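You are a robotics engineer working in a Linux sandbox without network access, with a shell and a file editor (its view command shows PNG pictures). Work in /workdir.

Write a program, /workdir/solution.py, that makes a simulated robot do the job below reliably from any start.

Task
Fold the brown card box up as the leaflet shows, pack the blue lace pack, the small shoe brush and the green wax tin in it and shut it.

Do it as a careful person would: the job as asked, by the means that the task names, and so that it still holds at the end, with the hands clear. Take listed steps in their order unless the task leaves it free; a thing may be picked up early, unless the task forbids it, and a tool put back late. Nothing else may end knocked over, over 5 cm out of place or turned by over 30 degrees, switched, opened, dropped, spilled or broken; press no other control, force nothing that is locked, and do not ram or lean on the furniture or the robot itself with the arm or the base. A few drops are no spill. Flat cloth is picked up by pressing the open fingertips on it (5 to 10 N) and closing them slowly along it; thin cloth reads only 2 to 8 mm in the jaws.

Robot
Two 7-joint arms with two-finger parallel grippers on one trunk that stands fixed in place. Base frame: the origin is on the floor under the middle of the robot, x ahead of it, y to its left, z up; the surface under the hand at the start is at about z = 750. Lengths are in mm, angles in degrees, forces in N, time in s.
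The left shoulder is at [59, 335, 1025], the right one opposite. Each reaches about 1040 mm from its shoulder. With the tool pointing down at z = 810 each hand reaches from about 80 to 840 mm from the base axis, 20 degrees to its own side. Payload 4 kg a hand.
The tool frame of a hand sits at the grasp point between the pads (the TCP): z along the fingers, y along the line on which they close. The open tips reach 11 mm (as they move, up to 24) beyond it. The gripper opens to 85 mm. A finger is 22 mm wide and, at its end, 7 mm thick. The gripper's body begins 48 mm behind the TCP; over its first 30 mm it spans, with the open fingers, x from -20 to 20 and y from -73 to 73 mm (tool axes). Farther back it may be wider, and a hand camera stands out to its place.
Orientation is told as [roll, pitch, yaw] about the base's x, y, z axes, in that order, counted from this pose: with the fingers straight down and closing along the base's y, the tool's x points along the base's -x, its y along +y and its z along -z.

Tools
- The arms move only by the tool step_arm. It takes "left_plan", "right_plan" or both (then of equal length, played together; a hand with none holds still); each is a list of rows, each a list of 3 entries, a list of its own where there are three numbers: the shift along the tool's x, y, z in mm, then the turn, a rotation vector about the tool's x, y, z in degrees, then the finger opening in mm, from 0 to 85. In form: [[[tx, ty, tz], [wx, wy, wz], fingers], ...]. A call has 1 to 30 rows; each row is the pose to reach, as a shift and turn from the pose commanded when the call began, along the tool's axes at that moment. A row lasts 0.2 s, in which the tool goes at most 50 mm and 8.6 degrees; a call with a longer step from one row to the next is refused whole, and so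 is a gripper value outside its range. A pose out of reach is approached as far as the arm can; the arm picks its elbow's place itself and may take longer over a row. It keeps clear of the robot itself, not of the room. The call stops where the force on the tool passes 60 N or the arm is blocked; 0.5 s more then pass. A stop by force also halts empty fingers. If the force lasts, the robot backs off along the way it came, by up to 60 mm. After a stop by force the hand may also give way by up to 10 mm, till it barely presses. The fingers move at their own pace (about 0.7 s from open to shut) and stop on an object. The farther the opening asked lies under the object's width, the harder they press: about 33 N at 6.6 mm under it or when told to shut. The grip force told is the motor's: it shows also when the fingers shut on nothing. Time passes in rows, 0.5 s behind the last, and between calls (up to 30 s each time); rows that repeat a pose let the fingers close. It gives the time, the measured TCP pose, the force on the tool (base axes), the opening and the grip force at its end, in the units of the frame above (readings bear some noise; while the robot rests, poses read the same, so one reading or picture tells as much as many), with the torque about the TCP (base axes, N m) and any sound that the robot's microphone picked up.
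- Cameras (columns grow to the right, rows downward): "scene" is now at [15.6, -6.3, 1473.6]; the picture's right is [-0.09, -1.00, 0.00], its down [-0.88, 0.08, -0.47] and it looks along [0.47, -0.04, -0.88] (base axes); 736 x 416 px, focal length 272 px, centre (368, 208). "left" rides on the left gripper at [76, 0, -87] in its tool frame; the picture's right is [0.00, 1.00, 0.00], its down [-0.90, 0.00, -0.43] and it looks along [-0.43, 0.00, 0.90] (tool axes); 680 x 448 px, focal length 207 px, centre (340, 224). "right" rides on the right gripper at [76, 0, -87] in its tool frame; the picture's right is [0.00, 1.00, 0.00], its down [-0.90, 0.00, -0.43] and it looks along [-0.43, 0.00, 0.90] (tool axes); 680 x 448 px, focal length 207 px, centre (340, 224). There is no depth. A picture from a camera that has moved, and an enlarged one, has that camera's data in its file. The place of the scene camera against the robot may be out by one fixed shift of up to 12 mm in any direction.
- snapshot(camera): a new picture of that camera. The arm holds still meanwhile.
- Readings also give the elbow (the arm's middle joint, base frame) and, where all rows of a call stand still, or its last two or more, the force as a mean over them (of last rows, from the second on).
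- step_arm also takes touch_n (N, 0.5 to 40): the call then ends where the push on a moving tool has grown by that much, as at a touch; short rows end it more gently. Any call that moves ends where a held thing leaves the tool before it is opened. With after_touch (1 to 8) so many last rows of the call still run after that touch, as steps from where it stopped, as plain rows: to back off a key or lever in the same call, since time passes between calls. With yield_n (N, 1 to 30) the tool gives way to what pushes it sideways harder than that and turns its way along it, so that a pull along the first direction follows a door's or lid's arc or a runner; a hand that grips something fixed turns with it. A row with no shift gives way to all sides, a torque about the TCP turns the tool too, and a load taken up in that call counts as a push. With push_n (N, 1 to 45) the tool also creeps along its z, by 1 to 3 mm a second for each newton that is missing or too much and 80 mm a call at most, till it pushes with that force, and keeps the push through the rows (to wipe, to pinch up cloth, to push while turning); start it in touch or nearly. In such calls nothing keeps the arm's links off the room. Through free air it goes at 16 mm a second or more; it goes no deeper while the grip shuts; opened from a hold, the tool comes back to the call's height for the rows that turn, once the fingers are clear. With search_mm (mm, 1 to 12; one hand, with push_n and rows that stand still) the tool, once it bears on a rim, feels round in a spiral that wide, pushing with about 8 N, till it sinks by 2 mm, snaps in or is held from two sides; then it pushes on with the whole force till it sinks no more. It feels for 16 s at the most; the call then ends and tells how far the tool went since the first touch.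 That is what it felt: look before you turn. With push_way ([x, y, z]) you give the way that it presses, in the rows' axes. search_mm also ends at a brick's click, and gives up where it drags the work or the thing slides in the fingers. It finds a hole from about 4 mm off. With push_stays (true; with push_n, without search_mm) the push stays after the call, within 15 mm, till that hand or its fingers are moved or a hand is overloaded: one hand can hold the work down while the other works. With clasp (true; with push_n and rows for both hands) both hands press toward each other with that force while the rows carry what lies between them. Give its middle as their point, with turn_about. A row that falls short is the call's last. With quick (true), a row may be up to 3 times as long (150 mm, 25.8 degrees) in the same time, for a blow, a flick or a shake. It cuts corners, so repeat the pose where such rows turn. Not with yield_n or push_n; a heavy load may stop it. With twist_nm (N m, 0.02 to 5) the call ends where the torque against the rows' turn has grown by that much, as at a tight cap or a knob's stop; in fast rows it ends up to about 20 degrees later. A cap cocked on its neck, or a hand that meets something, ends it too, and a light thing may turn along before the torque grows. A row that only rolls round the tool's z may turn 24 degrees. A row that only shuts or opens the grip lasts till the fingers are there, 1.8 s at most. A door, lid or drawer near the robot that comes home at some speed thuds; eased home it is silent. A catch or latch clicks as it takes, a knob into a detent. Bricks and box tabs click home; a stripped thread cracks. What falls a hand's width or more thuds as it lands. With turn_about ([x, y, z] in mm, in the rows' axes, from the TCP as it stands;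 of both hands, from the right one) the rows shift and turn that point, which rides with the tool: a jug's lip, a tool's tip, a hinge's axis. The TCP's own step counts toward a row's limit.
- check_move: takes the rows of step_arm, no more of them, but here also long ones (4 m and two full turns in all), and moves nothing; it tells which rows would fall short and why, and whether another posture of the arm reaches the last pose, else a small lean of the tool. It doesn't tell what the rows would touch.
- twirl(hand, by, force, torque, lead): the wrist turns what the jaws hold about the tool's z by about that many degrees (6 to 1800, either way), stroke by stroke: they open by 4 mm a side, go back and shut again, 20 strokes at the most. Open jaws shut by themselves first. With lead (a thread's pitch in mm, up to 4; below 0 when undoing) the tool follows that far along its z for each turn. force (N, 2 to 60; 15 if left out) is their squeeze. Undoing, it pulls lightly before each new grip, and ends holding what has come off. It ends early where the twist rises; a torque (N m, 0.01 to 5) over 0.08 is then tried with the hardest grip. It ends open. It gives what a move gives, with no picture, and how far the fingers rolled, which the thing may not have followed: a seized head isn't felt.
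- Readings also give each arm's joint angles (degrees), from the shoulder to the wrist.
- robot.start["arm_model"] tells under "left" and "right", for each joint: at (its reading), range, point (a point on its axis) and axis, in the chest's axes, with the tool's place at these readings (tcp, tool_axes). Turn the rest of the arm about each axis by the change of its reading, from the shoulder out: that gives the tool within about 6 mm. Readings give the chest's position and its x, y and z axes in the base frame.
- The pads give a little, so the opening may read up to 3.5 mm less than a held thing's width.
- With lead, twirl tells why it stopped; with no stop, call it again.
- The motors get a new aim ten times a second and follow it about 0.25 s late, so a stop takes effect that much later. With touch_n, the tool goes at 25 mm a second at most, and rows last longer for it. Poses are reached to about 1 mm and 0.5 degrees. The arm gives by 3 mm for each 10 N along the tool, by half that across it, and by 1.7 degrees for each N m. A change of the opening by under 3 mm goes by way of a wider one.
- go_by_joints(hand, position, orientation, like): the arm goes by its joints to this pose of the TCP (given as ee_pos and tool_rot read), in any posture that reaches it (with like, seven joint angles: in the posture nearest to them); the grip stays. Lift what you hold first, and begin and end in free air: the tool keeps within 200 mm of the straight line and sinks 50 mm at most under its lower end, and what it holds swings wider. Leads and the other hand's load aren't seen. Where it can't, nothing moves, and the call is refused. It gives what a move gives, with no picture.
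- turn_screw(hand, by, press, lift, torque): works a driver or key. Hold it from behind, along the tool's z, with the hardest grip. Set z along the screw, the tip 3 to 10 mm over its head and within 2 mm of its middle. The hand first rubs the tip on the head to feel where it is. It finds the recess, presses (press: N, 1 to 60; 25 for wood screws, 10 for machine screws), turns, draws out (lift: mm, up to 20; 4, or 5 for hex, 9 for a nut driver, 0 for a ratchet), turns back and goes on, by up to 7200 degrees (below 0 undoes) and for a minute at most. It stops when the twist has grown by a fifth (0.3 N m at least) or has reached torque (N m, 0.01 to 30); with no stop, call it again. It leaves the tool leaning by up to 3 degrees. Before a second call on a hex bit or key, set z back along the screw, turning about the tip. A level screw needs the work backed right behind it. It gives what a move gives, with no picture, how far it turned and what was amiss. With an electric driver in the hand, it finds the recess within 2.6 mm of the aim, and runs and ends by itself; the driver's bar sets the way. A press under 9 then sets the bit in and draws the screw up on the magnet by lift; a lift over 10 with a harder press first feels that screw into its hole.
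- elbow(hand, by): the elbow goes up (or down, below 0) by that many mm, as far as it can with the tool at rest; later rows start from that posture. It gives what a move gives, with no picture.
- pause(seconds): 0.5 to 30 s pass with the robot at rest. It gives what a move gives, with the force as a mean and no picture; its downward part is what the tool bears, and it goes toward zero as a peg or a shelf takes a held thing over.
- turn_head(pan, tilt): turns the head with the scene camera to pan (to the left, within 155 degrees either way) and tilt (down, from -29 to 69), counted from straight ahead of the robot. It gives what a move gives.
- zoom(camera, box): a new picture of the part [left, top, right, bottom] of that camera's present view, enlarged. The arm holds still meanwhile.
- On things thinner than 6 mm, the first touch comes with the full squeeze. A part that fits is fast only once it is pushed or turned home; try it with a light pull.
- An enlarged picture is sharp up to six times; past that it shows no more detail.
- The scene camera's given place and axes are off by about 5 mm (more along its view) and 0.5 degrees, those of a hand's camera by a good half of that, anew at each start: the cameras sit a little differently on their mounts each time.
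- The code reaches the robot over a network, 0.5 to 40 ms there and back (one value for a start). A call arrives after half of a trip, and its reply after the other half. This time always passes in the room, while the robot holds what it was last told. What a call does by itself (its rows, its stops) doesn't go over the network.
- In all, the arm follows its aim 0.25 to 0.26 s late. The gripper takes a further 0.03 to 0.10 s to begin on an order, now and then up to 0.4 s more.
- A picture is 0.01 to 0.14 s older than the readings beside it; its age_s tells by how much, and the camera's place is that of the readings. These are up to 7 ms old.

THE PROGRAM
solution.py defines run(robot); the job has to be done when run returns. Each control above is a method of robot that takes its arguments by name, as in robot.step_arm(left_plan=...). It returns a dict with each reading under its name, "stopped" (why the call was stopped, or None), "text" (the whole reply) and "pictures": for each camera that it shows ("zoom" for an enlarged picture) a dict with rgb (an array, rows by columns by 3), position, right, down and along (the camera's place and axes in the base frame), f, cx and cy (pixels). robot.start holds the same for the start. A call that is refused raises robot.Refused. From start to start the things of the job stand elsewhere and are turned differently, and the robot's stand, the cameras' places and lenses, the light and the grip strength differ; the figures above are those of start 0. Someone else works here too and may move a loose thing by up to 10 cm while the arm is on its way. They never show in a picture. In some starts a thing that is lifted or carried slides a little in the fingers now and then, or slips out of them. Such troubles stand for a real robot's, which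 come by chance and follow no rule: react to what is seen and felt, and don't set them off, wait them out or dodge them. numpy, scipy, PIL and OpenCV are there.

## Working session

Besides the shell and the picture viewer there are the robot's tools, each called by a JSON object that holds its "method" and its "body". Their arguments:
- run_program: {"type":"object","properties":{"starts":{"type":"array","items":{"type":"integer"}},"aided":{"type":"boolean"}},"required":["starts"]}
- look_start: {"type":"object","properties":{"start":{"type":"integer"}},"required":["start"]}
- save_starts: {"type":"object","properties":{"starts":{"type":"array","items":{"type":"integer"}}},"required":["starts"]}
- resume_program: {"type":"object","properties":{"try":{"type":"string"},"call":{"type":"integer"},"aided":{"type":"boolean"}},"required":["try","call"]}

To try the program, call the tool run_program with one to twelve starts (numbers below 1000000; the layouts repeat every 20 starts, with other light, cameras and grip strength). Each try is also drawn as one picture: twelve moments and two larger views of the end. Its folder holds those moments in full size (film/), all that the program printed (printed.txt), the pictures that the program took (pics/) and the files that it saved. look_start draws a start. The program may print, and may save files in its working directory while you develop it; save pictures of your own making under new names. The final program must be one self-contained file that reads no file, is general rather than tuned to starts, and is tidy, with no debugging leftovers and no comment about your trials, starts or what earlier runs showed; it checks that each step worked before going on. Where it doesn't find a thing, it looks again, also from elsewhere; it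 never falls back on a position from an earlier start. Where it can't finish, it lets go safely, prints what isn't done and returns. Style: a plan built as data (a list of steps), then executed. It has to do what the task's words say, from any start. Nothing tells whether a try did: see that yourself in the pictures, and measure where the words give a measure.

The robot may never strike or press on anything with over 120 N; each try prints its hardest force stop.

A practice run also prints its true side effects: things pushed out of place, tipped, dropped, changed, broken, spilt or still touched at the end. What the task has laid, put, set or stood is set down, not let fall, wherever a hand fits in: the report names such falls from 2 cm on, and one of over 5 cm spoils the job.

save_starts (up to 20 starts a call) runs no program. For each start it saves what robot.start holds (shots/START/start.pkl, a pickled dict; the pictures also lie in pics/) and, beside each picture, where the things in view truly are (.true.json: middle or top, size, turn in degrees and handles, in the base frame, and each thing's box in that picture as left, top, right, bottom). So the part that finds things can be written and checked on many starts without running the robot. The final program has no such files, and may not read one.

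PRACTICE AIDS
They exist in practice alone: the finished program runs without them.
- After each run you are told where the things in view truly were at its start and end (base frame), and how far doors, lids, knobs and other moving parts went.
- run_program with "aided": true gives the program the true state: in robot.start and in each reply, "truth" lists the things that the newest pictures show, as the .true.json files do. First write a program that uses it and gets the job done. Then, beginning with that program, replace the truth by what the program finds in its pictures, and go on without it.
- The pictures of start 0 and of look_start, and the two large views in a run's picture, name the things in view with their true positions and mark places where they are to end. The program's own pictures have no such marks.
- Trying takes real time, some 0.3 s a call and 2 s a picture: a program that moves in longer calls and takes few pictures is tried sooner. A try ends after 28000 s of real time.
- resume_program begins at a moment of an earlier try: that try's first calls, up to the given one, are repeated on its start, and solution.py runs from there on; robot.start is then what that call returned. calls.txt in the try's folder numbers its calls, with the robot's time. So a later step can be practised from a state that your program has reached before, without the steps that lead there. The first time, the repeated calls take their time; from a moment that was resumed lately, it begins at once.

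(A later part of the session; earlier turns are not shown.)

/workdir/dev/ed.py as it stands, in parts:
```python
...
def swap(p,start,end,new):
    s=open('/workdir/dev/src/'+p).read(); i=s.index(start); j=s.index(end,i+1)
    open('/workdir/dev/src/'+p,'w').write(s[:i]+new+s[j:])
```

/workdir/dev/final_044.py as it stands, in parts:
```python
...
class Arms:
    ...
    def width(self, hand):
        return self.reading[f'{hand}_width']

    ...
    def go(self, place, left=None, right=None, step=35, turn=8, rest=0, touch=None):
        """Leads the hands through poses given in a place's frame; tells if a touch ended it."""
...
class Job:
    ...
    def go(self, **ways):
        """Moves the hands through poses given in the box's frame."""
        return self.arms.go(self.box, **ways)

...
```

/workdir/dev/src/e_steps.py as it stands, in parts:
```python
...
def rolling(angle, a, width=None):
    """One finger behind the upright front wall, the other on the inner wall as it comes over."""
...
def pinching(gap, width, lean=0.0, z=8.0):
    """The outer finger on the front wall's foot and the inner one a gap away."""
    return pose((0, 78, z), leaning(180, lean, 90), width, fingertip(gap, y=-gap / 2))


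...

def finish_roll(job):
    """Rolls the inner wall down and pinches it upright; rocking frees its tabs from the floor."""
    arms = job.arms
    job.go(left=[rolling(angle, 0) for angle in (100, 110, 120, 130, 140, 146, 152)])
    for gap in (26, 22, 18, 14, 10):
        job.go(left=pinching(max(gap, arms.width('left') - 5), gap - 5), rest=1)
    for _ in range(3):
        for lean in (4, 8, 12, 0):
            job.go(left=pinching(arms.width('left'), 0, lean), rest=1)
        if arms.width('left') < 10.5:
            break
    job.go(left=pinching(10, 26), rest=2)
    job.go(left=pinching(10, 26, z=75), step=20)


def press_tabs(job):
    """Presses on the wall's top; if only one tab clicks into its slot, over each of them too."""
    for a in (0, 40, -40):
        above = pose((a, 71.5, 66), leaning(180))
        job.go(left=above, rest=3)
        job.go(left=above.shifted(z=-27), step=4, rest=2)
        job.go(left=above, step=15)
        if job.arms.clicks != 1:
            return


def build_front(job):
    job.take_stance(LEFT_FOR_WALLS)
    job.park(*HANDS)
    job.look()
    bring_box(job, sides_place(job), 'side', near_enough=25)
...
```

```bash
cd /workdir/dev; cat > /tmp/e1.py <<'EOF'
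exec(open('ed.py').read())
swap('e_steps.py', 'def finish_roll(job):', 'def press_tabs(job):', '''def finish_roll(job):
    """Rolls the inner wall down and pinches it upright.

    Its tabs drag on the floor. Leaning the pinch outward lifts them along, stroke by stroke;
    once they are at the slots, leaning it inward pushes them down.
    """
    def gap():
        return job.arms.width('left')

    def rock(*leans):
        job.go(left=[pinching(gap(), 0, lean) for lean in leans], rest=1)

    job.go(left=[rolling(angle, 0) for angle in (100, 110, 120, 130, 140, 146, 152)])
    for least in (26, 22, 18, 14, 10):
        job.go(left=pinching(max(least, gap() - 5), least - 5), rest=1)
    for _ in range(6):
        if gap() < 10.3:
            break
        rock(2, 4)
        won = gap()
        job.go(left=[pinching(won, won + 5, 4), pinching(won + 2, won + 5, -5)], rest=1)
        job.go(left=pinching(won, 0, -5), rest=2)
        rock(-2, 0)
    for leans in ((3, 6), (3, 0), (-3, -6)):
        rock(*leans)
    job.go(left=[pinching(10, 26, -6), pinching(10, 26)], rest=2)
    job.go(left=pinching(10, 26, z=75), step=20)


''')
EOF
cat ed.py; python3 /tmp/e1.py; grep -n "def finish_roll" -A36 src/e_steps.py | tail -12; ./build.sh debug.py; cat sum.sh
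```

```text
def edit(p,pairs):
    s=open('/workdir/dev/src/'+p).read()
    for a,b in pairs:
        assert s.count(a)==1,(p,a,s.count(a))
        s=s.replace(a,b)
    open('/workdir/dev/src/'+p,'w').write(s)
def swap(p,start,end,new):
    s=open('/workdir/dev/src/'+p).read(); i=s.index(start); j=s.index(end,i+1)
    open('/workdir/dev/src/'+p,'w').write(s[:i]+new+s[j:])
419-    job.go(left=[pinching(10, 26, -6), pinching(10, 26)], rest=2)
420-    job.go(left=pinching(10, 26, z=75), step=20)
421-
422-
423-def press_tabs(job):
424-    """Presses on the wall's top; if only one tab clicks into its slot, over each of them too."""
425-    for a in (0, 40, -40):
426-        above = pose((a, 71.5, 66), leaning(180))
427-        job.go(left=above, rest=3)
428-        job.go(left=above.shifted(z=-27), step=4, rest=2)
429-        job.go(left=above, step=15)
430-        if job.arms.clicks != 1:
1949 ../solution.py
#!/bin/bash
# sum.sh NNN : troubles and outcome of each start of a batch
cd /workdir/runs; for d in $1_start*; do echo "--- $d $(grep -c '^== ok' $d/log.txt) ok, $(grep -E '^== (ok|FAIL)' $d/log.txt | tail -1 | cut -c1-60) elbow $(grep -oE 'elbow [0-9]+' $d/log.txt | cut -d' ' -f2 | sort -n | tail -1) force $(grep -oE 'force [0-9]+' $d/log.txt | cut -d' ' -f2 | sort -n | tail -1)"; grep -E "!!|Traceback|Error|stopped|heard" $d/log.txt | grep -vE "changed by as much|click, click|is folded" | cut -c1-130 | uniq -c; done
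```

```bash
cd /workdir/dev; cat src/d_job.py
```

```text
# ---------------------------------------------------------------------------------- the job

Stance = namedtuple('Stance', 'hand waiting joints')
LEFT_FOR_SIDES = Stance('left', pose((0, 240, 170), leaning(20, 15, 90)),
                        (0, 25, -15, 95, 0, 60, 140))
LEFT_FOR_WALLS = Stance('left', pose((0, 240, 170), leaning(180, 15, 90)),
                        (32, 24, 15, 103, -15, 52, -8))
LEFT_FOR_LID = Stance('left', pose((0, 150, 170), leaning(180, 30, 90)),
                      (10, 24, 0, 114, -60, 48, 30))
RIGHT_FOR_SIDES = Stance('right', pose((0, -220, 260), leaning(-90, 15, 270)),
                         (-50, 20, -45, 95, 0, 72, 100))
RIGHT_FOR_LID = Stance('right', pose((0, -290, 245), leaning(180, 40, 270)),
                       (-45, 40, -40, 95, 30, 60, -20))
TABLE_AREA = vec(160, -60), vec(760, 470)
FLOOR_AREA = vec(*[(a, b, 0) for a in (-65, 65) for b in (-60, 60)])


class Job:
    """The robot, and what is known of the box and of the things round it."""

    def __init__(self, robot):
        self.arms = Arms(robot)
        self.eyes = Eyes(self.arms)
        self.box = None
        self.folds = dict(FLAT)
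        self.loose = {}
        self.leaflet = None
        self.stances = {}
        self.holds = {}

    # ------------------------------------------------------------------------------ moving

    def go(self, **ways):
        """Moves the hands through poses given in the box's frame."""
        return self.arms.go(self.box, **ways)

    def aimed(self, hand):
        return self.arms.aim[hand].in_frame(self.box)

    def go_gently(self, force, **ways):
        """Moves the hands slowly, and gives up if they are resisted with that force."""
        if self.go(**ways, touch=force):
            raise Trouble('the card is caught')

    def hover(self, hand, way):
        """Moves a hand through free air and lets it come to rest."""
        self.go(**{hand: way}, step=45, rest=1)
        self.arms.settle(hand)

    def park(self, *hands):
        for hand in hands:
            self.release(hand)
        ways = {hand: self.stances[hand].waiting for hand in hands}
        if any(np.linalg.norm(way.point - self.aimed(hand).point) > 20
               for hand, way in ways.items()):
            self.go(**ways, step=45)
            for hand in hands:
                self.arms.settle(hand)

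    def take_stance(self, stance):
        """Brings an arm into the posture from which it works in the steps that follow."""
        if self.stances[stance.hand] is not stance:
            self.park(stance.hand)
            self.arms.swing(stance.hand, stance.waiting.in_base(self.box), stance.joints)
            self.stances[stance.hand] = stance

    def hold(self, hand, name, way_out, least_width=None):
        """Notes that a hand holds the box, and how it gets away from there."""
        self.holds[hand] = name, way_out
        if least_width is not None:
            self.arms.least_width[hand] = least_width

    def holding(self, hand):
        return self.holds.get(hand, (None,))[0]

    def release(self, hand):
        self.arms.least_width.pop(hand, None)
        if hand in self.holds:
            self.holds.pop(hand)[1](self, hand)

    def let_go(self):
        """From anywhere: the hands open a little, draw back along their fingers and park."""
        self.arms.least_width.clear()
        self.holds.clear()
        for hand in self.stances:
            self.arms.settle(hand)
            now = self.arms.measured(hand).in_frame(ROOM)
            if now.tip[2] < 165:
                loose = now.opened(min(85, now.width + 10))
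                self.arms.go(ROOM, **{hand: [loose, loose, loose.backed(15)]}, step=8)
                self.arms.go(ROOM, **{hand: [loose.backed(70), loose.backed(70).shifted(z=50)]})
        if self.box:
            self.park(*self.stances)

    # ------------------------------------------------------------------------------ looking

    def view_of_box(self, place, margin=25):
        """An enlarged picture, in which the leaflet's brown drawings do not count as card."""
        view = self.eyes.zoom_on_box(place, self.folds, margin)
        leaflet = [at_height(self.leaflet, TABLE + height) for height in (0, 150)]
        view.card &= silhouette(view.shape, [leaflet], view.project) == 0
        return view

    def look(self, ranges=None):
        """Finds the box again, and reads the creases for which a range of angles is given."""
        def fit_from(place):
            return read_box(self.view_of_box(place), place, self.folds, ranges or {})

        fit = fit_from(self.box)
        if fit.agreement < 0.85:
            view = self.view_of_box(self.box, margin=140)
            found = search_box(view, fit.angles, self.box, 140, range(-45, 46, 3))
            fit = max(fit, fit_from(found), key=lambda fit: fit.agreement)
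        if fit.agreement < 0.6:
            raise Trouble('the box is not to be seen')
        self.box, self.folds = fit.place, fit.angles

    def expect(self, least, *names):
        """Complains of any of these creases that stands at less than that angle."""
        for name in names:
            if self.folds[name] < least:
                raise Trouble(f'the {name} stands at only {self.folds[name]:.0f} degrees')

    def see_loose_things(self):
        """Notes where the things that are still on the table lie."""
        view = self.eyes.zoom(at_height(np.array(TABLE_AREA), TABLE), 30)
        sightings = {item: find_item(view, item, 0, *TABLE_AREA) for item in ITEMS}
        self.loose = {item: place for item, (score, place) in sightings.items()
                      if score > item.sure and not in_box(self.box, place)}

    def see_packed(self, *items):
        """The places, in the box's frame, of those of these things that are seen in the box."""
        floor = self.box.to_base(FLOOR_AREA)
        view = self.eyes.zoom(floor, 60)
        sightings = {item: find_item(view, item, CARD, floor.min(0)[:2], floor.max(0)[:2])
                     for item in items}
        return {item: self.box.sees(place) for item, (score, place) in sightings.items()
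                if score > SURE_IN_BOX and in_box(self.box, place)}

    # ------------------------------------------------------------------------------ room to work

    def loose_points(self, but=None):
        return [point for item, place in self.loose.items() if item is not but
                for point in place.to_base(at_height(footprint(item), 0))]

    def leaflet_at(self, low, high):
        """How far ahead the leaflet begins between these two y."""
        x, y = self.leaflet.T
        return x[(y > low) & (y < high)].min(initial=900)

    def work_place(self, ahead, beside, y_range=(-195, -120), x_most=430, yaw=0):
        """A place for the box that leaves this much room to the leaflet and the loose things."""
        nearest = min((point[1] for point in self.loose_points()), default=np.inf)
        y = float(np.clip(nearest - beside, *y_range))
        return Place(min(x_most, self.leaflet_at(y - 250, y + 130) - ahead), y, yaw)

    def clearest_path(self, goal):
        """Places through which the box gets to the goal with most room round it."""
        obstacles = np.vstack([at_height(self.leaflet[::3], TABLE), *self.loose_points()])
        corners = np.vstack([faces[0] for faces in slabs(ROOM, self.folds)])
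        outline = cv2.convexHull(corners[:, :2].astype(np.float32))

        def room(path):
            places = [start.toward(end, share) for start, end in zip([self.box] + path, path)
                      for share in np.linspace(0.2, 1, 5)]
            return min(25, *(-cv2.pointPolygonTest(outline, (float(a), float(b)), True)
                             for place in places for a, b, _ in place.from_base(obstacles)))

        middle = self.box.toward(goal, 0.5)
        return max([[goal], [self.box._replace(yaw=goal.yaw), goal],
                    [goal._replace(yaw=self.box.yaw), goal],
                    [middle._replace(x=middle.x - 50, y=middle.y - 30), goal]], key=room)


def in_box(box, place):
    return bool(np.all(np.abs(box.sees(place)[:2]) < (80, 70)))
```

{"method": "run_program", "body": {"starts": [213,218,227,228,230,231], "aided": true}}

```text
start 213: the program ran to its end; ended at 516 s after 271 calls; force stops 0; side effects: none; picture: runs/050_start213/film.png
truly, at the start (base frame, mm): brown card box middle [457.0, -134.0, 751.0], turned 134.0 degrees; blue lace pack middle [392.0, 86.0, 759.0], turned -172.0 degrees; brown card box inside top [455.0, -135.0, 753.0], turned 134.0 degrees; small shoe brush middle [427.0, 232.0, 760.0], turned -120.0 degrees; green wax tin middle [520.0, 91.0, 760.0], turned -97.0 degrees; brown card box left back ear middle [462.0, -283.0, 751.0], turned to 0.0 degrees (shut 90.0, open 0.0); brown card box left side middle [534.0, -213.0, 751.0], turned to 0.0 degrees (shut 90.0, open 0.0); brown card box back wall middle [385.0, -205.0, 751.0], turned to 0.0 degrees (shut 90.0, open 0.0); brown card box left lid wing middle [385.0, -345.0, 751.0], turned to 0.0 degrees (shut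 90.0, open 0.0); brown card box left front ear middle [607.0, -141.0, 751.0], turned to -0.0 degrees (shut 90.0, open 0.0); brown card box lid middle [316.0, -271.0, 751.0], turned to 0.0 degrees (shut 90.0, open 0.0); brown card box right front ear middle [452.0, 17.0, 751.0], turned to -0.0 degrees (shut 90.0, open 0.0); leaflet middle [756.0, -187.0, 883.0], turned -93.0 degrees; brown card box front wall middle [529.0, -64.0, 751.0], turned to -0.0 degrees (shut 90.0, open 0.0); brown card box wall top middle [548.0, -44.0, 751.0], turned to 0.0 degrees (shut 90.0, open 0.0); brown card box right back ear middle [308.0, -125.0, 751.0], turned to 0.0 degrees (shut 90.0, open 0.0)
truly, at the end (base frame, mm): brown card box middle [428.0, -74.0, 751.0], turned -180.0 degrees; blue lace pack middle [400.0, -51.0, 762.0], turned -179.0 degrees; brown card box inside top [428.0, -76.0, 753.0], turned -180.0 degrees; small shoe brush middle [403.0, -109.0, 763.0], turned -180.0 degrees; green wax tin middle [475.0, -76.0, 763.0], turned -97.0 degrees; brown card box wall top middle [428.0, 0.0, 800.0], turned to 84.3 degrees (shut 90.0, open 0.0); brown card box front wall middle [428.0, 3.0, 776.0], turned to 89.4 degrees (shut 90.0, open 0.0); brown card box lid flap middle [428.0, -9.0, 782.0], turned to 87.5 degrees (shut 90.0, open 0.0); brown card box inner wall middle [428.0, -4.0, 777.0], turned to 94.8 degrees (shut 90.0, open 0.0); brown card box right front ear middle [370.0, -1.0, 776.0], turned to 89.6 degrees (shut 90.0, open 0.0); brown card box lid middle [428.0, -81.0, 800.0], turned to 92.0 degrees (shut 90.0, open 0.0); brown card box left lid wing middle [509.0, -77.0, 782.0], turned to 93.8 degrees (shut 90.0, open 0.0); brown card box right lid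 wing middle [347.0, -78.0, 782.0], turned to 93.9 degrees (shut 90.0, open 0.0); brown card box left side middle [515.0, -73.0, 776.0], turned to 89.1 degrees (shut 90.0, open 0.0); brown card box right side middle [341.0, -75.0, 776.0], turned to 89.2 degrees (shut 90.0, open 0.0); brown card box back wall middle [429.0, -152.0, 776.0], turned to 87.3 degrees (shut 90.0, open 0.0)
truly, parts that move: brown card box left back ear turns from 90 (shut) to 0 (open) degrees: 0 at the start, -33 to 162 on the way, 89.4 at the end; brown card box left side turns from 90 (shut) to 0 (open) degrees: 0 at the start, 0 to 148 on the way, 89.1 at the end; brown card box back wall turns from 90 (shut) to 0 (open) degrees: 0 at the start, -0.1 to 90.6 on the way, 87.3 at the end; brown card box left lid wing turns from 90 (shut) to 0 (open) degrees: 0 at the start, 0 to 172 on the way, 93.8 at the end; brown card box left front ear turns from 90 (shut) to 0 (open) degrees: -0 at the start, -33 to 155.7 on the way, 89.6 at the end; brown card box lid turns from 90 (shut) to 0 (open) degrees: 0 at the start, -2.6 to 92 on the way, 92 at the end; brown card box right front ear turns from 90 (shut) to 0 (open) degrees: -0 at the start, -46.7 to 155.1 on the way, 89.6 at the end; brown card box front wall turns from 90 (shut) to 0 (open) degrees: -0 at the start, -0 to 90.7 on the way, 89.4 at the end
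The box is folded, packed and shut.

start 218: the program ran to its end; ended at 540 s after 291 calls; force stops 0; side effects: none; picture: runs/050_start218/film.png
truly, at the start (base frame, mm): brown card box middle [424.0, -24.0, 751.0], turned 157.0 degrees; blue lace pack middle [472.0, 258.0, 759.0], turned -44.0 degrees; brown card box inside top [424.0, -26.0, 753.0], turned 157.0 degrees; small shoe brush middle [329.0, 232.0, 760.0], turned 139.0 degrees; green wax tin middle [624.0, 202.0, 760.0], turned -164.0 degrees; brown card box back wall middle [386.0, -117.0, 751.0], turned to 0.0 degrees (shut 90.0, open 0.0); brown card box left back ear middle [488.0, -159.0, 751.0], turned to 0.0 degrees (shut 90.0, open 0.0); brown card box left side middle [527.0, -67.0, 751.0], turned to 0.0 degrees (shut 90.0, open 0.0); brown card box left lid wing middle [441.0, -247.0, 751.0], turned to 0.0 degrees (shut 90.0, open 0.0); brown card box lid middle [349.0, -205.0, 751.0], turned to 0.0 degrees (shut 90.0, open 0.0); brown card box right back ear middle [284.0, -74.0, 751.0], turned to 0.0 degrees (shut 90.0, open 0.0); brown card box right side middle [322.0, 18.0, 751.0], turned to -0.0 degrees (shut 90.0, open 0.0); brown card box front wall middle [463.0, 69.0, 751.0], turned to -0.0 degrees (shut 90.0, open 0.0); brown card box left front ear middle [566.0, 28.0, 751.0], turned to -0.0 degrees (shut 90.0, open 0.0); brown card box right lid wing middle [255.0, -170.0, 751.0], turned to 0.0 degrees (shut 90.0, open 0.0); brown card box lid flap middle [314.0, -289.0, 751.0], turned to 0.0 degrees (shut 90.0, open 0.0)
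truly, at the end (base frame, mm): brown card box middle [434.0, -68.0, 751.0], turned -179.0 degrees; small shoe brush middle [405.0, -102.0, 763.0], turned -179.0 degrees; green wax tin middle [476.0, -72.0, 763.0], turned -163.0 degrees; brown card box wall top middle [433.0, 6.0, 800.0], turned to 82.5 degrees (shut 90.0, open 0.0); brown card box front wall middle [433.0, 9.0, 776.0], turned to 89.4 degrees (shut 90.0, open 0.0); brown card box lid flap middle [433.0, -3.0, 781.0], turned to 87.5 degrees (shut 90.0, open 0.0); brown card box inner wall middle [433.0, 2.0, 777.0], turned to 96.5 degrees (shut 90.0, open 0.0); brown card box lid middle [434.0, -75.0, 800.0], turned to 92.1 degrees (shut 90.0, open 0.0); brown card box left lid wing middle [515.0, -71.0, 782.0], turned to 94.0 degrees (shut 90.0, open 0.0); brown card box right lid wing middle [353.0, -73.0, 782.0], turned to 94.7 degrees (shut 90.0, open 0.0); brown card box left side middle [521.0, -67.0, 776.0], turned to 89.1 degrees (shut 90.0, open 0.0); brown card box right side middle [347.0, -69.0, 776.0], turned to 89.6 degrees (shut 90.0, open 0.0); brown card box back wall middle [435.0, -146.0, 776.0], turned to 87.3 degrees (shut 90.0, open 0.0); brown card box left back ear middle [495.0, -141.0, 776.0], turned to 89.4 degrees (shut 90.0, open 0.0); brown card box right back ear middle [375.0, -142.0, 776.0], turned to 89.4 degrees (shut 90.0, open 0.0); leaflet middle [747.0, -145.0, 883.0], turned -96.0 degrees
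truly, parts that move: brown card box back wall turns from 90 (shut) to 0 (open) degrees: 0 at the start, -0.9 to 90.6 on the way, 87.3 at the end; brown card box left back ear turns from 90 (shut) to 0 (open) degrees: 0 at the start, -36.5 to 159 on the way, 89.4 at the end; brown card box left side turns from 90 (shut) to 0 (open) degrees: 0 at the start, 0 to 148.8 on the way, 89.1 at the end; brown card box left lid wing turns from 90 (shut) to 0 (open) degrees: 0 at the start, -0.1 to 172 on the way, 94 at the end; brown card box lid turns from 90 (shut) to 0 (open) degrees: 0 at the start, -0.4 to 92.1 on the way, 92.1 at the end; brown card box right back ear turns from 90 (shut) to 0 (open) degrees: 0 at the start, -53.7 to 162.8 on the way, 89.4 at the end; brown card box right side turns from 90 (shut) to 0 (open) degrees: -0 at the start, -0 to 153.3 on the way, 89.6 at the end; brown card box front wall turns from 90 (shut) to 0 (open) degrees: -0 at the start, -0 to 90.7 on the way, 89.4 at the end
Trying to fold the near wing in: the near wing stands at only 86 degrees.
The box is folded, packed and shut.

start 227: the program ran to its end; ended at 536 s after 296 calls; force stops 0; side effects: none; picture: runs/050_start227/film.png
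truly, at the start (base frame, mm): brown card box middle [373.0, -41.0, 751.0], turned -172.0 degrees; blue lace pack middle [424.0, 238.0, 759.0], turned 87.0 degrees; brown card box inside top [374.0, -43.0, 753.0], turned -172.0 degrees; small shoe brush middle [587.0, 201.0, 760.0], turned 87.0 degrees; green wax tin middle [629.0, 86.0, 760.0], turned -162.0 degrees; brown card box left back ear middle [496.0, -126.0, 751.0], turned to 0.0 degrees (shut 90.0, open 0.0); brown card box left side middle [483.0, -26.0, 751.0], turned to 0.0 degrees (shut 90.0, open 0.0); brown card box back wall middle [387.0, -141.0, 751.0], turned to -0.0 degrees (shut 90.0, open 0.0); brown card box left lid wing middle [499.0, -225.0, 751.0], turned to 0.0 degrees (shut 90.0, open 0.0); brown card box lid middle [399.0, -235.0, 751.0], turned to -0.0 degrees (shut 90.0, open 0.0); brown card box left front ear middle [469.0, 75.0, 751.0], turned to -0.0 degrees (shut 90.0, open 0.0); brown card box front wall middle [360.0, 59.0, 751.0], turned to -0.0 degrees (shut 90.0, open 0.0); brown card box right back ear middle [277.0, -155.0, 751.0], turned to 0.0 degrees (shut 90.0, open 0.0); leaflet middle [712.0, -223.0, 883.0], turned -103.0 degrees; brown card box right side middle [264.0, -56.0, 751.0], turned to 0.0 degrees (shut 90.0, open 0.0); brown card box wall top middle [356.0, 86.0, 751.0], turned to -0.0 degrees (shut 90.0, open 0.0)
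truly, at the end (base frame, mm): brown card box middle [431.0, -68.0, 751.0], turned 180.0 degrees; blue lace pack middle [397.0, -42.0, 762.0], turned 0.0 degrees; green wax tin middle [473.0, -72.0, 763.0], turned -162.0 degrees; brown card box wall top middle [431.0, 6.0, 800.0], turned to 83.7 degrees (shut 90.0, open 0.0); brown card box front wall middle [431.0, 9.0, 776.0], turned to 89.4 degrees (shut 90.0, open 0.0); brown card box lid flap middle [431.0, -3.0, 780.0], turned to 87.1 degrees (shut 90.0, open 0.0); brown card box inner wall middle [431.0, 2.0, 777.0], turned to 95.4 degrees (shut 90.0, open 0.0); brown card box lid middle [431.0, -75.0, 800.0], turned to 92.4 degrees (shut 90.0, open 0.0); brown card box left lid wing middle [512.0, -72.0, 781.0], turned to 93.7 degrees (shut 90.0, open 0.0); brown card box right lid wing middle [350.0, -71.0, 781.0], turned to 94.1 degrees (shut 90.0, open 0.0); brown card box left side middle [518.0, -68.0, 776.0], turned to 89.2 degrees (shut 90.0, open 0.0); brown card box right side middle [345.0, -67.0, 776.0], turned to 90.2 degrees (shut 90.0, open 0.0); brown card box back wall middle [430.0, -146.0, 776.0], turned to 87.4 degrees (shut 90.0, open 0.0); brown card box left back ear middle [490.0, -142.0, 776.0], turned to 89.4 degrees (shut 90.0, open 0.0); brown card box right back ear middle [371.0, -141.0, 775.0], turned to 89.4 degrees (shut 90.0, open 0.0); leaflet middle [712.0, -223.0, 883.0], turned -103.0 degrees
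truly, parts that move: brown card box left back ear turns from 90 (shut) to 0 (open) degrees: 0 at the start, -43.8 to 156.8 on the way, 89.4 at the end; brown card box left side turns from 90 (shut) to 0 (open) degrees: 0 at the start, 0 to 150.5 on the way, 89.2 at the end; brown card box back wall turns from 90 (shut) to 0 (open) degrees: -0 at the start, -0.8 to 90.6 on the way, 87.4 at the end; brown card box left lid wing turns from 90 (shut) to 0 (open) degrees: 0 at the start, 0 to 172 on the way, 93.7 at the end; brown card box lid turns from 90 (shut) to 0 (open) degrees: -0 at the start, -0.4 to 92.4 on the way, 92.4 at the end; brown card box left front ear turns from 90 (shut) to 0 (open) degrees: -0 at the start, -41.4 to 151.3 on the way, 89.6 at the end; brown card box front wall turns from 90 (shut) to 0 (open) degrees: -0 at the start, -0 to 90.6 on the way, 89.4 at the end; brown card box right back ear turns from 90 (shut) to 0 (open) degrees: 0 at the start, -58.9 to 165.9 on the way, 89.4 at the end
Trying to pack the small shoe brush: the left hand lost its hold.
Trying to pack the small shoe brush: not in place in the box: small shoe brush.
The box is folded, packed and shut.

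start 228: the program ran to its end; ended at 544 s after 307 calls; force stops 0; side effects: none; picture: runs/050_start228/film.png
truly, at the start (base frame, mm): brown card box middle [451.0, -60.0, 751.0], turned -179.0 degrees; blue lace pack middle [413.0, 253.0, 759.0], turned 87.0 degrees; brown card box inside top [451.0, -62.0, 753.0], turned -179.0 degrees; small shoe brush middle [543.0, 218.0, 760.0], turned -24.0 degrees; green wax tin middle [257.0, 79.0, 760.0], turned 103.0 degrees; brown card box left back ear middle [563.0, -159.0, 751.0], turned to 0.0 degrees (shut 90.0, open 0.0); leaflet middle [721.0, -65.0, 883.0], turned -82.0 degrees; brown card box left side middle [561.0, -58.0, 751.0], turned to 0.0 degrees (shut 90.0, open 0.0); brown card box back wall middle [452.0, -161.0, 751.0], turned to -0.0 degrees (shut 90.0, open 0.0); brown card box left lid wing middle [554.0, -258.0, 751.0], turned to 0.0 degrees (shut 90.0, open 0.0); brown card box lid middle [454.0, -256.0, 751.0], turned to 0.0 degrees (shut 90.0, open 0.0); brown card box left front ear middle [560.0, 44.0, 751.0], turned to -0.0 degrees (shut 90.0, open 0.0); brown card box front wall middle [449.0, 41.0, 751.0], turned to -0.0 degrees (shut 90.0, open 0.0); brown card box right back ear middle [342.0, -162.0, 751.0], turned to 0.0 degrees (shut 90.0, open 0.0); brown card box right side middle [340.0, -62.0, 751.0], turned to 0.0 degrees (shut 90.0, open 0.0); brown card box wall top middle [449.0, 68.0, 751.0], turned to -0.0 degrees (shut 90.0, open 0.0)
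truly, at the end (base frame, mm): brown card box middle [430.0, -79.0, 751.0], turned -180.0 degrees; blue lace pack middle [405.0, -57.0, 762.0], turned 0.0 degrees; brown card box inside top [431.0, -80.0, 753.0], turned -180.0 degrees; small shoe brush middle [403.0, -112.0, 763.0], turned 0.0 degrees; green wax tin middle [475.0, -82.0, 763.0], turned 147.0 degrees; brown card box wall top middle [430.0, -5.0, 800.0], turned to 85.7 degrees (shut 90.0, open 0.0); brown card box front wall middle [430.0, -2.0, 776.0], turned to 89.4 degrees (shut 90.0, open 0.0); brown card box lid flap middle [430.0, -14.0, 781.0], turned to 87.2 degrees (shut 90.0, open 0.0); brown card box inner wall middle [430.0, -9.0, 776.0], turned to 93.5 degrees (shut 90.0, open 0.0); brown card box right front ear middle [373.0, -6.0, 776.0], turned to 89.6 degrees (shut 90.0, open 0.0); brown card box lid middle [431.0, -86.0, 800.0], turned to 92.3 degrees (shut 90.0, open 0.0); brown card box right lid wing middle [350.0, -83.0, 782.0], turned to 94.9 degrees (shut 90.0, open 0.0); brown card box left side middle [517.0, -78.0, 776.0], turned to 89.2 degrees (shut 90.0, open 0.0); brown card box right side middle [344.0, -79.0, 776.0], turned to 89.8 degrees (shut 90.0, open 0.0); brown card box back wall middle [431.0, -157.0, 776.0], turned to 87.4 degrees (shut 90.0, open 0.0); brown card box right back ear middle [371.0, -153.0, 776.0], turned to 89.4 degrees (shut 90.0, open 0.0)
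truly, parts that move: brown card box left back ear turns from 90 (shut) to 0 (open) degrees: 0 at the start, -27.9 to 159.1 on the way, 89.4 at the end; brown card box left side turns from 90 (shut) to 0 (open) degrees: 0 at the start, 0 to 146.8 on the way, 89.2 at the end; brown card box back wall turns from 90 (shut) to 0 (open) degrees: -0 at the start, -0.9 to 90.6 on the way, 87.4 at the end; brown card box left lid wing turns from 90 (shut) to 0 (open) degrees: 0 at the start, 0 to 172 on the way, 94.2 at the end; brown card box lid turns from 90 (shut) to 0 (open) degrees: 0 at the start, -0.3 to 92.3 on the way, 92.3 at the end; brown card box left front ear turns from 90 (shut) to 0 (open) degrees: -0 at the start, -27.9 to 154.9 on the way, 89.6 at the end; brown card box front wall turns from 90 (shut) to 0 (open) degrees: -0 at the start, -0 to 90.7 on the way, 89.4 at the end; brown card box right back ear turns from 90 (shut) to 0 (open) degrees: 0 at the start, -57.8 to 159.1 on the way, 89.4 at the end
Trying to fold the near wing in: the near wing stands at only 74 degrees.
Trying to pack the green wax tin: the left hand lost its hold.
Trying to pack the green wax tin: not in place in the box: green wax tin.
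The box is folded, packed and shut.

start 230: the program ran to its end; ended at 507 s after 272 calls; force stops 0; side effects: none; picture: runs/050_start230/film.png
truly, at the start (base frame, mm): brown card box middle [396.0, -54.0, 751.0], turned -162.0 degrees; blue lace pack middle [295.0, 223.0, 759.0], turned -127.0 degrees; brown card box inside top [396.0, -55.0, 753.0], turned -162.0 degrees; small shoe brush middle [424.0, 278.0, 760.0], turned 52.0 degrees; green wax tin middle [581.0, 261.0, 760.0], turned -177.0 degrees; brown card box left side middle [501.0, -19.0, 751.0], turned to 0.0 degrees (shut 90.0, open 0.0); brown card box left back ear middle [532.0, -115.0, 751.0], turned to 0.0 degrees (shut 90.0, open 0.0); brown card box left front ear middle [469.0, 78.0, 751.0], turned to -0.0 degrees (shut 90.0, open 0.0); brown card box back wall middle [427.0, -149.0, 751.0], turned to -0.0 degrees (shut 90.0, open 0.0); brown card box front wall middle [364.0, 42.0, 751.0], turned to -0.0 degrees (shut 90.0, open 0.0); brown card box wall top middle [356.0, 68.0, 751.0], turned to -0.0 degrees (shut 90.0, open 0.0); leaflet middle [709.0, -73.0, 883.0], turned -94.0 degrees; brown card box inner wall middle [347.0, 94.0, 751.0], turned to -0.0 degrees (shut 90.0, open 0.0); brown card box right side middle [290.0, -88.0, 751.0], turned to 0.0 degrees (shut 90.0, open 0.0); brown card box left lid wing middle [553.0, -212.0, 751.0], turned to 0.0 degrees (shut 90.0, open 0.0); brown card box right back ear middle [322.0, -183.0, 751.0], turned to 0.0 degrees (shut 90.0, open 0.0)
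truly, at the end (base frame, mm): brown card box middle [430.0, -64.0, 751.0], turned 180.0 degrees; blue lace pack middle [398.0, -38.0, 762.0], turned 180.0 degrees; small shoe brush middle [401.0, -97.0, 763.0], turned 0.0 degrees; green wax tin middle [476.0, -68.0, 763.0], turned -177.0 degrees; brown card box wall top middle [431.0, 10.0, 800.0], turned to 85.4 degrees (shut 90.0, open 0.0); brown card box lid flap middle [431.0, 2.0, 783.0], turned to 87.8 degrees (shut 90.0, open 0.0); brown card box front wall middle [431.0, 13.0, 776.0], turned to 89.4 degrees (shut 90.0, open 0.0); brown card box inner wall middle [431.0, 6.0, 776.0], turned to 93.7 degrees (shut 90.0, open 0.0); brown card box lid middle [430.0, -71.0, 801.0], turned to 91.6 degrees (shut 90.0, open 0.0); brown card box right lid wing middle [350.0, -67.0, 783.0], turned to 94.1 degrees (shut 90.0, open 0.0); brown card box left lid wing middle [511.0, -68.0, 783.0], turned to 94.0 degrees (shut 90.0, open 0.0); brown card box right side middle [344.0, -63.0, 776.0], turned to 89.7 degrees (shut 90.0, open 0.0); brown card box left side middle [517.0, -64.0, 776.0], turned to 89.2 degrees (shut 90.0, open 0.0); brown card box back wall middle [430.0, -141.0, 776.0], turned to 87.3 degrees (shut 90.0, open 0.0); brown card box right back ear middle [370.0, -137.0, 776.0], turned to 89.4 degrees (shut 90.0, open 0.0); brown card box left back ear middle [490.0, -137.0, 776.0], turned to 89.4 degrees (shut 90.0, open 0.0)
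truly, parts that move: brown card box left side turns from 90 (shut) to 0 (open) degrees: 0 at the start, 0 to 148.3 on the way, 89.2 at the end; brown card box left back ear turns from 90 (shut) to 0 (open) degrees: 0 at the start, -34.4 to 158.9 on the way, 89.4 at the end; brown card box left front ear turns from 90 (shut) to 0 (open) degrees: -0 at the start, -34.5 to 154.6 on the way, 89.6 at the end; brown card box back wall turns from 90 (shut) to 0 (open) degrees: -0 at the start, -1 to 90.6 on the way, 87.3 at the end; brown card box front wall turns from 90 (shut) to 0 (open) degrees: -0 at the start, -0 to 90.7 on the way, 89.4 at the end; brown card box wall top turns from 90 (shut) to 0 (open) degrees: -0 at the start, -0 to 97.2 on the way, 85.4 at the end; brown card box inner wall turns from 90 (shut) to 0 (open) degrees: -0 at the start, -0 to 112.5 on the way, 93.7 at the end; brown card box right side turns from 90 (shut) to 0 (open) degrees: 0 at the start, 0 to 152.8 on the way, 89.7 at the end
The box is folded, packed and shut.

start 231: the program ran to its end; ended at 514 s after 274 calls; force stops 0; side effects: none; picture: runs/050_start231/film.png
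truly, at the start (base frame, mm): brown card box middle [367.0, -48.0, 751.0], turned 170.0 degrees; blue lace pack middle [336.0, 278.0, 759.0], turned -133.0 degrees; brown card box inside top [367.0, -50.0, 753.0], turned 170.0 degrees; small shoe brush middle [441.0, 290.0, 760.0], turned 68.0 degrees; green wax tin middle [547.0, 185.0, 760.0], turned -114.0 degrees; brown card box front wall middle [385.0, 51.0, 751.0], turned to -0.0 degrees (shut 90.0, open 0.0); brown card box left side middle [476.0, -67.0, 751.0], turned to 0.0 degrees (shut 90.0, open 0.0); brown card box back wall middle [350.0, -147.0, 751.0], turned to -0.0 degrees (shut 90.0, open 0.0); brown card box wall top middle [389.0, 78.0, 751.0], turned to -0.0 degrees (shut 90.0, open 0.0); brown card box right side middle [258.0, -29.0, 751.0], turned to 0.0 degrees (shut 90.0, open 0.0); brown card box left front ear middle [494.0, 34.0, 751.0], turned to -0.0 degrees (shut 90.0, open 0.0); brown card box inner wall middle [394.0, 105.0, 751.0], turned to 0.0 degrees (shut 90.0, open 0.0); brown card box right front ear middle [276.0, 72.0, 751.0], turned to -0.0 degrees (shut 90.0, open 0.0); brown card box left back ear middle [459.0, -166.0, 751.0], turned to 0.0 degrees (shut 90.0, open 0.0); brown card box right back ear middle [241.0, -128.0, 751.0], turned to 0.0 degrees (shut 90.0, open 0.0); brown card box lid middle [333.0, -241.0, 751.0], turned to 0.0 degrees (shut 90.0, open 0.0)
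truly, at the end (base frame, mm): brown card box middle [427.0, -70.0, 751.0], turned -179.0 degrees; blue lace pack middle [397.0, -46.0, 762.0], turned -179.0 degrees; brown card box inside top [427.0, -72.0, 753.0], turned -179.0 degrees; small shoe brush middle [398.0, -104.0, 763.0], turned 1.0 degrees; green wax tin middle [473.0, -72.0, 763.0], turned -114.0 degrees; brown card box wall top middle [425.0, 4.0, 800.0], turned to 85.9 degrees (shut 90.0, open 0.0); brown card box front wall middle [425.0, 7.0, 776.0], turned to 89.4 degrees (shut 90.0, open 0.0); brown card box lid flap middle [426.0, -5.0, 780.0], turned to 87.0 degrees (shut 90.0, open 0.0); brown card box inner wall middle [426.0, 0.0, 776.0], turned to 93.2 degrees (shut 90.0, open 0.0); brown card box right front ear middle [368.0, 3.0, 775.0], turned to 89.6 degrees (shut 90.0, open 0.0); brown card box lid middle [427.0, -77.0, 800.0], turned to 92.5 degrees (shut 90.0, open 0.0); brown card box left lid wing middle [507.0, -73.0, 781.0], turned to 94.1 degrees (shut 90.0, open 0.0); brown card box right lid wing middle [346.0, -75.0, 781.0], turned to 94.0 degrees (shut 90.0, open 0.0); brown card box left side middle [513.0, -68.0, 776.0], turned to 89.2 degrees (shut 90.0, open 0.0); brown card box right side middle [340.0, -71.0, 776.0], turned to 90.1 degrees (shut 90.0, open 0.0); brown card box back wall middle [428.0, -148.0, 776.0], turned to 87.4 degrees (shut 90.0, open 0.0)
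truly, parts that move: brown card box front wall turns from 90 (shut) to 0 (open) degrees: -0 at the start, -0 to 90.6 on the way, 89.4 at the end; brown card box left side turns from 90 (shut) to 0 (open) degrees: 0 at the start, 0 to 147 on the way, 89.2 at the end; brown card box back wall turns from 90 (shut) to 0 (open) degrees: -0 at the start, -0.8 to 90.6 on the way, 87.4 at the end; brown card box wall top turns from 90 (shut) to 0 (open) degrees: -0 at the start, -0 to 96.9 on the way, 85.9 at the end; brown card box right side turns from 90 (shut) to 0 (open) degrees: 0 at the start, 0 to 156.5 on the way, 90.1 at the end; brown card box left front ear turns from 90 (shut) to 0 (open) degrees: -0 at the start, -28.8 to 155.7 on the way, 89.6 at the end; brown card box inner wall turns from 90 (shut) to 0 (open) degrees: 0 at the start, 0 to 110 on the way, 93.2 at the end; brown card box right front ear turns from 90 (shut) to 0 (open) degrees: -0 at the start, -64.7 to 157 on the way, 89.6 at the end
The box is folded, packed and shut.
```

```bash
cd /workdir/dev; ./sum.sh 050; for d in ../runs/050_start*; do echo $d $(grep -E "#[0-9]+ (rock|finish_roll)|heard" $d/log.txt | sed -E 's/.*(rock|finish_roll).*L\[[^]]*\] F\[[^]]*\] w([0-9.]+).*/\2/; s/ *heard: //' | tr '\n' ' '); done
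```

```text
--- 050_start213 17 ok, == ok: shut the lid t=516 elbow 312 force 10 L [31 22 23 111 elbow 372 force 21
      1      stopped: stopped in row 7 (left hand): the held thing left the tool; the commanded pose is now the measured one
--- 050_start218 17 ok, == ok: shut the lid t=540 elbow 323 force 11 L [31 21 24 112 elbow 382 force 28
      1   !! Trying to fold the near wing in: the near wing stands at only 86 degrees.
--- 050_start227 17 ok, == ok: shut the lid t=536 elbow 320 force 11 L [30 21 24 112 elbow 373 force 31
      1      stopped: stopped in row 7 (left hand): the held thing left the tool; the commanded pose is now the measured one
      1      stopped: stopped in row 21 (left hand): the held thing left the tool; the commanded pose is now the measured one
      1   !! Trying to pack the small shoe brush: the left hand lost its hold.
      1   !! Trying to pack the small shoe brush: not in place in the box: small shoe brush.
      1      stopped: stopped in row 5 (left hand): the held thing left the tool; the commanded pose is now the measured one
--- 050_start228 17 ok, == ok: shut the lid t=544 elbow 312 force 13 L [32 21 23 112 elbow 393 force 26
      1   !! Trying to fold the near wing in: the near wing stands at only 74 degrees.
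      1      stopped: stopped in row 12 (left hand): the held thing left the tool; the commanded pose is now the measured one
      1   !! Trying to pack the green wax tin: the left hand lost its hold.
      1   !! Trying to pack the green wax tin: not in place in the box: green wax tin.
--- 050_start230 17 ok, == ok: shut the lid t=507 elbow 324 force 10 L [30 21 24 113 elbow 359 force 25
--- 050_start231 17 ok, == ok: shut the lid t=514 elbow 327 force 14 L [30 20 22 114 elbow 404 force 28
../runs/050_start213 33.3 30.5 23.4 22.5 20.9 20.4 19.8 15.2 22.0 11.5 9.1 11.4 9.7 click, click 11.5 26.3 26.3
../runs/050_start218 32.1 23.5 22.3 20.4 20.1 18.9 10.5 15.5 11.2 9.5 10.7 9.1 9.9 26.5 26.5 click, click
../runs/050_start227 31.7 30.6 23.9 21.4 20.7 19.8 19.8 15.2 21.3 10.9 9.2 10.8 9.1 11.4 26.1 26.1 click, click
../runs/050_start228 32.1 24.1 22.9 21.6 21.6 21.6 19.3 26.4 19.9 9.5 12.1 9.7 click, click 12.0 26.2 26.2
../runs/050_start230 31.2 24.2 22.8 21.5 18.7 17.1 11.0 16.7 11.0 9.1 10.3 9.1 9.9 25.9 25.9 click, click
../runs/050_start231 30.4 23.7 22.2 21.5 21.5 21.0 17.6 24.0 11.0 9.2 11.1 8.8 11.0 26.1 26.1 click, click
```

```bash
cd /workdir/runs; grep -n "== pack the small" -A26 050_start227/log.txt | cut -c1-150; echo; grep -n "== pack the green" -A22 050_start228/log.txt | cut -c1-150; echo; grep -n "== fold the near wing" -A26 050_start228/log.txt | cut -c1-150; grep -h "WN=" 050_start*/log.txt | grep -oE "WN=[0-9/-]+" | tr '\n' ' '
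```

```text
239:== pack the small shoe brush #222
240-   #223 seek t=429 L[-33 419 251] F[-0 0 -0] w0.0 e322 
241-  @224 look a1.00 0.2s box[431 -70 -0] err[1.1 -2.0 0.1] | 
242-     item blue  g0 s0.75 [400 -46 -2] [-2 -1 12 2]
243-     item small g0 s1.23 [584 202 -94] [3 -1 10 1]
244-     item green g0 s0.81 [630 87 0] [-1 -1 10 0]
245-   #226 pick_up t=432 L[153 271 109] F[1 0 0] w54.2 e177 
246-     item small g0 s0.86 [587 203 -92] [0 -2 10 -1]
247-   #228 pick_up t=433 L[156 274 38] F[-0 0 -0] w54.7 e170 
248-   #229 pick_up t=435 L[155 273 9] F[-0 0 -1] w54.7 e164 
249-   #230 pick_up t=437 L[155 273 10] F[-0 -0 -0] w27.9 e166 
250-     stopped: stopped in row 21 (left hand): the held thing left the tool; the commanded pose is now the measured one
251-   #231 pack t=442 L[-30 34 73] F[-2 -0 -0] w0.0 e125 
252-  !! Trying to pack the small shoe brush: the left hand lost its hold.
253-   #232 let_go t=443 L[-29 37 88] F[1 -0 0] w9.9 e130 
254-   #233 let_go t=444 L[-29 36 193] F[1 -0 -0] w9.9 e166 
255-   #234 park t=446 L[0 243 168] F[1 1 -2] w0.1 R[0 -289 246] F[-0 0 -1] w0.0 e294 
256-   #235 misplaced t=448 L[-33 421 252] F[-1 0 -0] w0.1 e326 
257-  @236 look a1.00 0.2s box[431 -70 -0] err[1.3 -2.0 0.1] | 
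258-     item small g3 s0.32 [452 -10 2] [-50 77 10 7]
259-  !! Trying to pack the small shoe brush: not in place in the box: small shoe brush.
260-   #238 park t=449 L[-1 238 168] F[-0 -0 -1] w0.1 R[0 -289 245] F[-0 0 1] w0.0 e289 
261-   #239 seek t=451 L[-30 420 249] F[0 -1 0] w0.1 e326 
262-  @240 look a1.00 0.2s box[431 -70 -0] err[1.0 -2.0 0.2] | 
263-     item blue  g0 s0.76 [400 -46 2] [-2 -1 12 -2]
264-     item small g0 s1.31 [398 68 8] [4 -1 10 1]
265-     item green g0 s0.81 [630 87 0] [-1 -1 10 0]

273:== pack the green wax tin #249
274-   #250 seek t=462 L[-29 433 246] F[-0 0 1] w0.1 e305 
275-  @251 look a1.00 0.2s box[430 -83 0] err[-0.1 -0.8 -0.0] | 
276-     item blue  g0 s0.68 [404 -60 2] [1 -2 12 -2]
277-     item small g0 s0.44 [666 24 22] [-263 -140 13 -22]
278-     item green g0 s0.88 [257 78 0] [0 1 10 -0]
279-   #253 pick_up t=465 L[-173 161 103] F[0 -1 1] w78.5 e217 
280-     item green g0 s0.84 [258 82 0] [-1 -3 10 -0]
281-   #255 pick_up t=466 L[-171 166 34] F[-0 -0 -0] w78.5 e166 
282-   #256 pick_up t=468 L[-172 166 7] F[-0 0 0] w78.5 e146 
283-   #257 pick_up t=470 L[-172 165 7] F[0 -0 -0] w51.1 e146 
284-     stopped: stopped in row 12 (left hand): the held thing left the tool; the commanded pose is now the measured one
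285-   #258 pack t=472 L[46 126 61] F[-1 -1 2] w0.0 e145 
286-  !! Trying to pack the green wax tin: the left hand lost its hold.
287-   #259 let_go t=474 L[45 129 75] F[1 0 0] w9.7 e148 
288-   #260 let_go t=475 L[45 128 179] F[-1 0 -0] w9.7 e177 
289-   #261 park t=476 L[-1 242 169] F[0 0 -0] w0.0 R[0 -290 244] F[-1 -1 0] w0.0 e284 
290-   #262 misplaced t=478 L[-29 433 251] F[1 0 0] w0.0 e322 
291-  @263 look a1.00 0.2s box[430 -83 0] err[-0.1 -0.7 -0.0] | 
292-     item green g3 s0.03 [413 -55 0] [-42 125 10 -0]
293-  !! Trying to pack the green wax tin: not in place in the box: green wax tin.
294-   #265 park t=480 L[-1 242 168] F[-0 0 -1] w0.0 R[0 -290 246] F[-1 1 0] w0.0 e282 
295-   #266 seek t=482 L[-27 432 250] F[-0 1 0] w0.0 e324 

174:== fold the near wing in #163
175-  @164 look a0.99 0.2s box[436 -93 1] err[0.1 1.3 0.1] | 
176-   #165 bring_box t=315 L[36 83 13] F[-0 1 0] w9.4 e91 
177-  @166 look a1.00 0.2s box[481 -84 4] err[-0.3 1.6 -0.0] | 
178-   #167 hold_for_lid t=316 L[-4 73 12] F[-2 1 10] w9.4 e92 
179-   #168 bend_in t=318 L[-4 73 12] F[-2 2 8] w9.4 R[-125 -250 168] F[1 -0 0] w71.0 e92 
180-   #169 bend_in t=319 L[-4 73 12] F[-3 3 11] w9.4 R[-103 -182 99] F[0 -0 -1] w71.0 e94 
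181-   #170 bend_in t=321 L[-4 72 12] F[-2 2 10] w9.4 R[-105 -186 104] F[1 -0 -1] w2.8 e94 
182-   #171 bend_in t=327 L[-3 71 12] F[-2 -1 11] w9.4 R[-76 -86 152] F[1 -0 1] w3.3 e94 
183-   #172 bend_in t=330 L[-3 72 12] F[-0 0 9] w9.4 R[-95 -173 119] F[1 1 0] w3.1 e94 
184-   #173 bend_in t=332 L[-3 72 12] F[-0 1 10] w9.4 R[-95 -172 118] F[1 -0 -1] w23.8 e94 
185-   #174 bend_in t=333 L[-3 72 12] F[-2 1 10] w9.4 R[-107 -226 196] F[0 -0 1] w23.8 e94 
186-   #175 squeeze_wing t=337 L[-3 72 12] F[-2 1 10] w9.4 R[-121 -276 154] F[-0 -0 0] w42.7 e94 
187-   #176 squeeze_wing t=338 L[-3 72 12] F[-1 0 10] w9.4 R[-93 -207 88] F[0 -0 1] w42.7 e94 
188-   #177 squeeze_wing t=341 L[-3 72 12] F[0 0 8] w9.4 R[-90 -76 155] F[0 -1 -0] w42.7 e94 
189-   #178 squeeze_wing t=343 L[-3 72 12] F[-1 1 9] w8.9 R[-88 -65 150] F[-1 -0 1] w36.1 e94 
190-   #179 squeeze_wing t=345 L[-2 72 12] F[2 0 8] w9.5 R[-82 -62 148] F[-3 0 1] w29.3 e94 
191-   #180 squeeze_wing t=347 L[1 72 12] F[5 -2 7] w10.0 R[-73 -65 147] F[-7 -0 2] w16.7 e89 
192-   #181 squeeze_wing t=348 L[2 72 12] F[7 -2 5] w10.1 R[-70 -69 147] F[-6 -1 3] w8.1 e89 
193-   #183 squeeze_wing t=352 L[-2 73 11] F[1 1 7] w9.9 R[-88 -65 150] F[-0 -1 0] w35.5 e93 
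194-   #184 squeeze_wing t=356 L[-2 72 11] F[0 0 7] w9.4 R[-118 -258 167] F[1 -0 0] w35.5 e93 
195-   #185 park t=358 L[-2 72 11] F[1 1 7] w9.4 R[-0 -291 244] F[1 -1 -1] w0.0 e93 
196-  @186 look a1.00 0.4s box[486 -86 5] err[-0.1 1.6 -0.7] | WN=74/?
197-  !! Trying to fold the near wing in: the near wing stands at only 74 degrees.
198-   #187 let_go t=359 L[-4 74 28] F[1 -0 0] w19.3 e96 
199-   #188 let_go t=361 L[-6 75 132] F[-1 -0 0] w19.3 e127 
200-   #189 park t=362 L[-1 241 171] F[0 -1 -0] w0.0 R[0 -290 245] F[1 -1 1] w0.0 e266 
WN=96/ WN=86/ WN=98/ WN=96/ WN=74/ WN=98/ WN=96/ WN=96/ 
```

```bash
cd /workdir/dev; grep -n "^def forking" -A48 src/e_steps.py
```

```text
510:def forking(s, lid, angle, width, out=0.0):
511-    """The right hand with a wing or the flap between its fingers."""
512-    crease, outward, inward, along = wing_crease(s, lid)
513-    (c, sine), (ct, st) = cos_sin(angle), cos_sin(12 if s else 74)
514-    rim = c * outward + sine * inward
515-    body = ct * along + st * rim
516-    return pose(crease + (23 if s else 16) * rim + out * body,
517-                pointing(-body, s * rim if s else along), width, fingertip(width))
518-
519-
520-def squeezing(s, lid, angle, out=0.0, back=0.0):
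521-    """One finger behind the lid, the other on the wing, round the outside of their crease."""
522-    crease, outward, inward, along = wing_crease(s, lid)
523-    c, sine = cos_sin(angle)
524-    across, ahead = 28 * c + 1.5 * sine, 28 * sine - 1.5 * c
525-    body = math.cos(math.radians(18)) * along + math.sin(math.radians(18)) * outward
526-    on_wing = crease + across * outward + ahead * inward
527-    on_lid = crease + min(-14, across) * outward - 1.5 * inward
528-    on_lid += along * ((on_wing - on_lid) @ body) / (along @ body)
529-    gap = np.linalg.norm(on_wing - on_lid)
530-    side = np.cross(on_lid - on_wing, body)
531-    open_way = (across - min(-14, across)) * inward - (ahead + 1.5) * outward
532-    return pose((on_wing + on_lid) / 2 + out * body - back * inward,
533-                pointing(-body, -s * np.sign(side @ open_way) * side), gap,
534-                fingertip(gap, x=-11 * s))
535-
536-
537-def bend_in(job, s):
538-    """Takes a wing or the flap between the fingers and turns it in past square."""
539-    rest = lid_at_rest(job)
540-    raised = vec(74, 6) if s else vec(24, 0)
541-
542-    def lid(share):
543-        return rest + min(1, share) * (raised - rest)
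544-
545-    job.hover('right', forking(s, rest, 0, 70, out=100 if s else 60))
546-    job.go(right=forking(s, rest, 0, 70), step=25)
547-    job.go(right=[forking(s, rest, 0, width) for width in (50, 30, 15, 0)], rest=1)
548-    if not 1.5 < job.arms.width('right') < 6:
549-        raise Trouble('the card is not between the fingers')
550-    job.go(right=[forking(s, lid(angle / 60), angle, 0) for angle in range(7, 106, 7)], rest=3)
551-    job.go(right=[forking(s, lid((angle - 56) / 49), angle, 0) for angle in range(98, 55, -7)])
552-    job.go(right=[forking(s, rest, 56, width) for width in (12, 24)], rest=1)
553-    job.go(right=forking(s, rest, 56, 24, out=95 if s else 50))
554-    job.folds[WING[s] if s else 'flap'] = 52.0
555-
556-
557-def squeeze_wing(job, s):
558-    """Squeezes a bent wing flat onto the raised lid, so that it stays square."""
```

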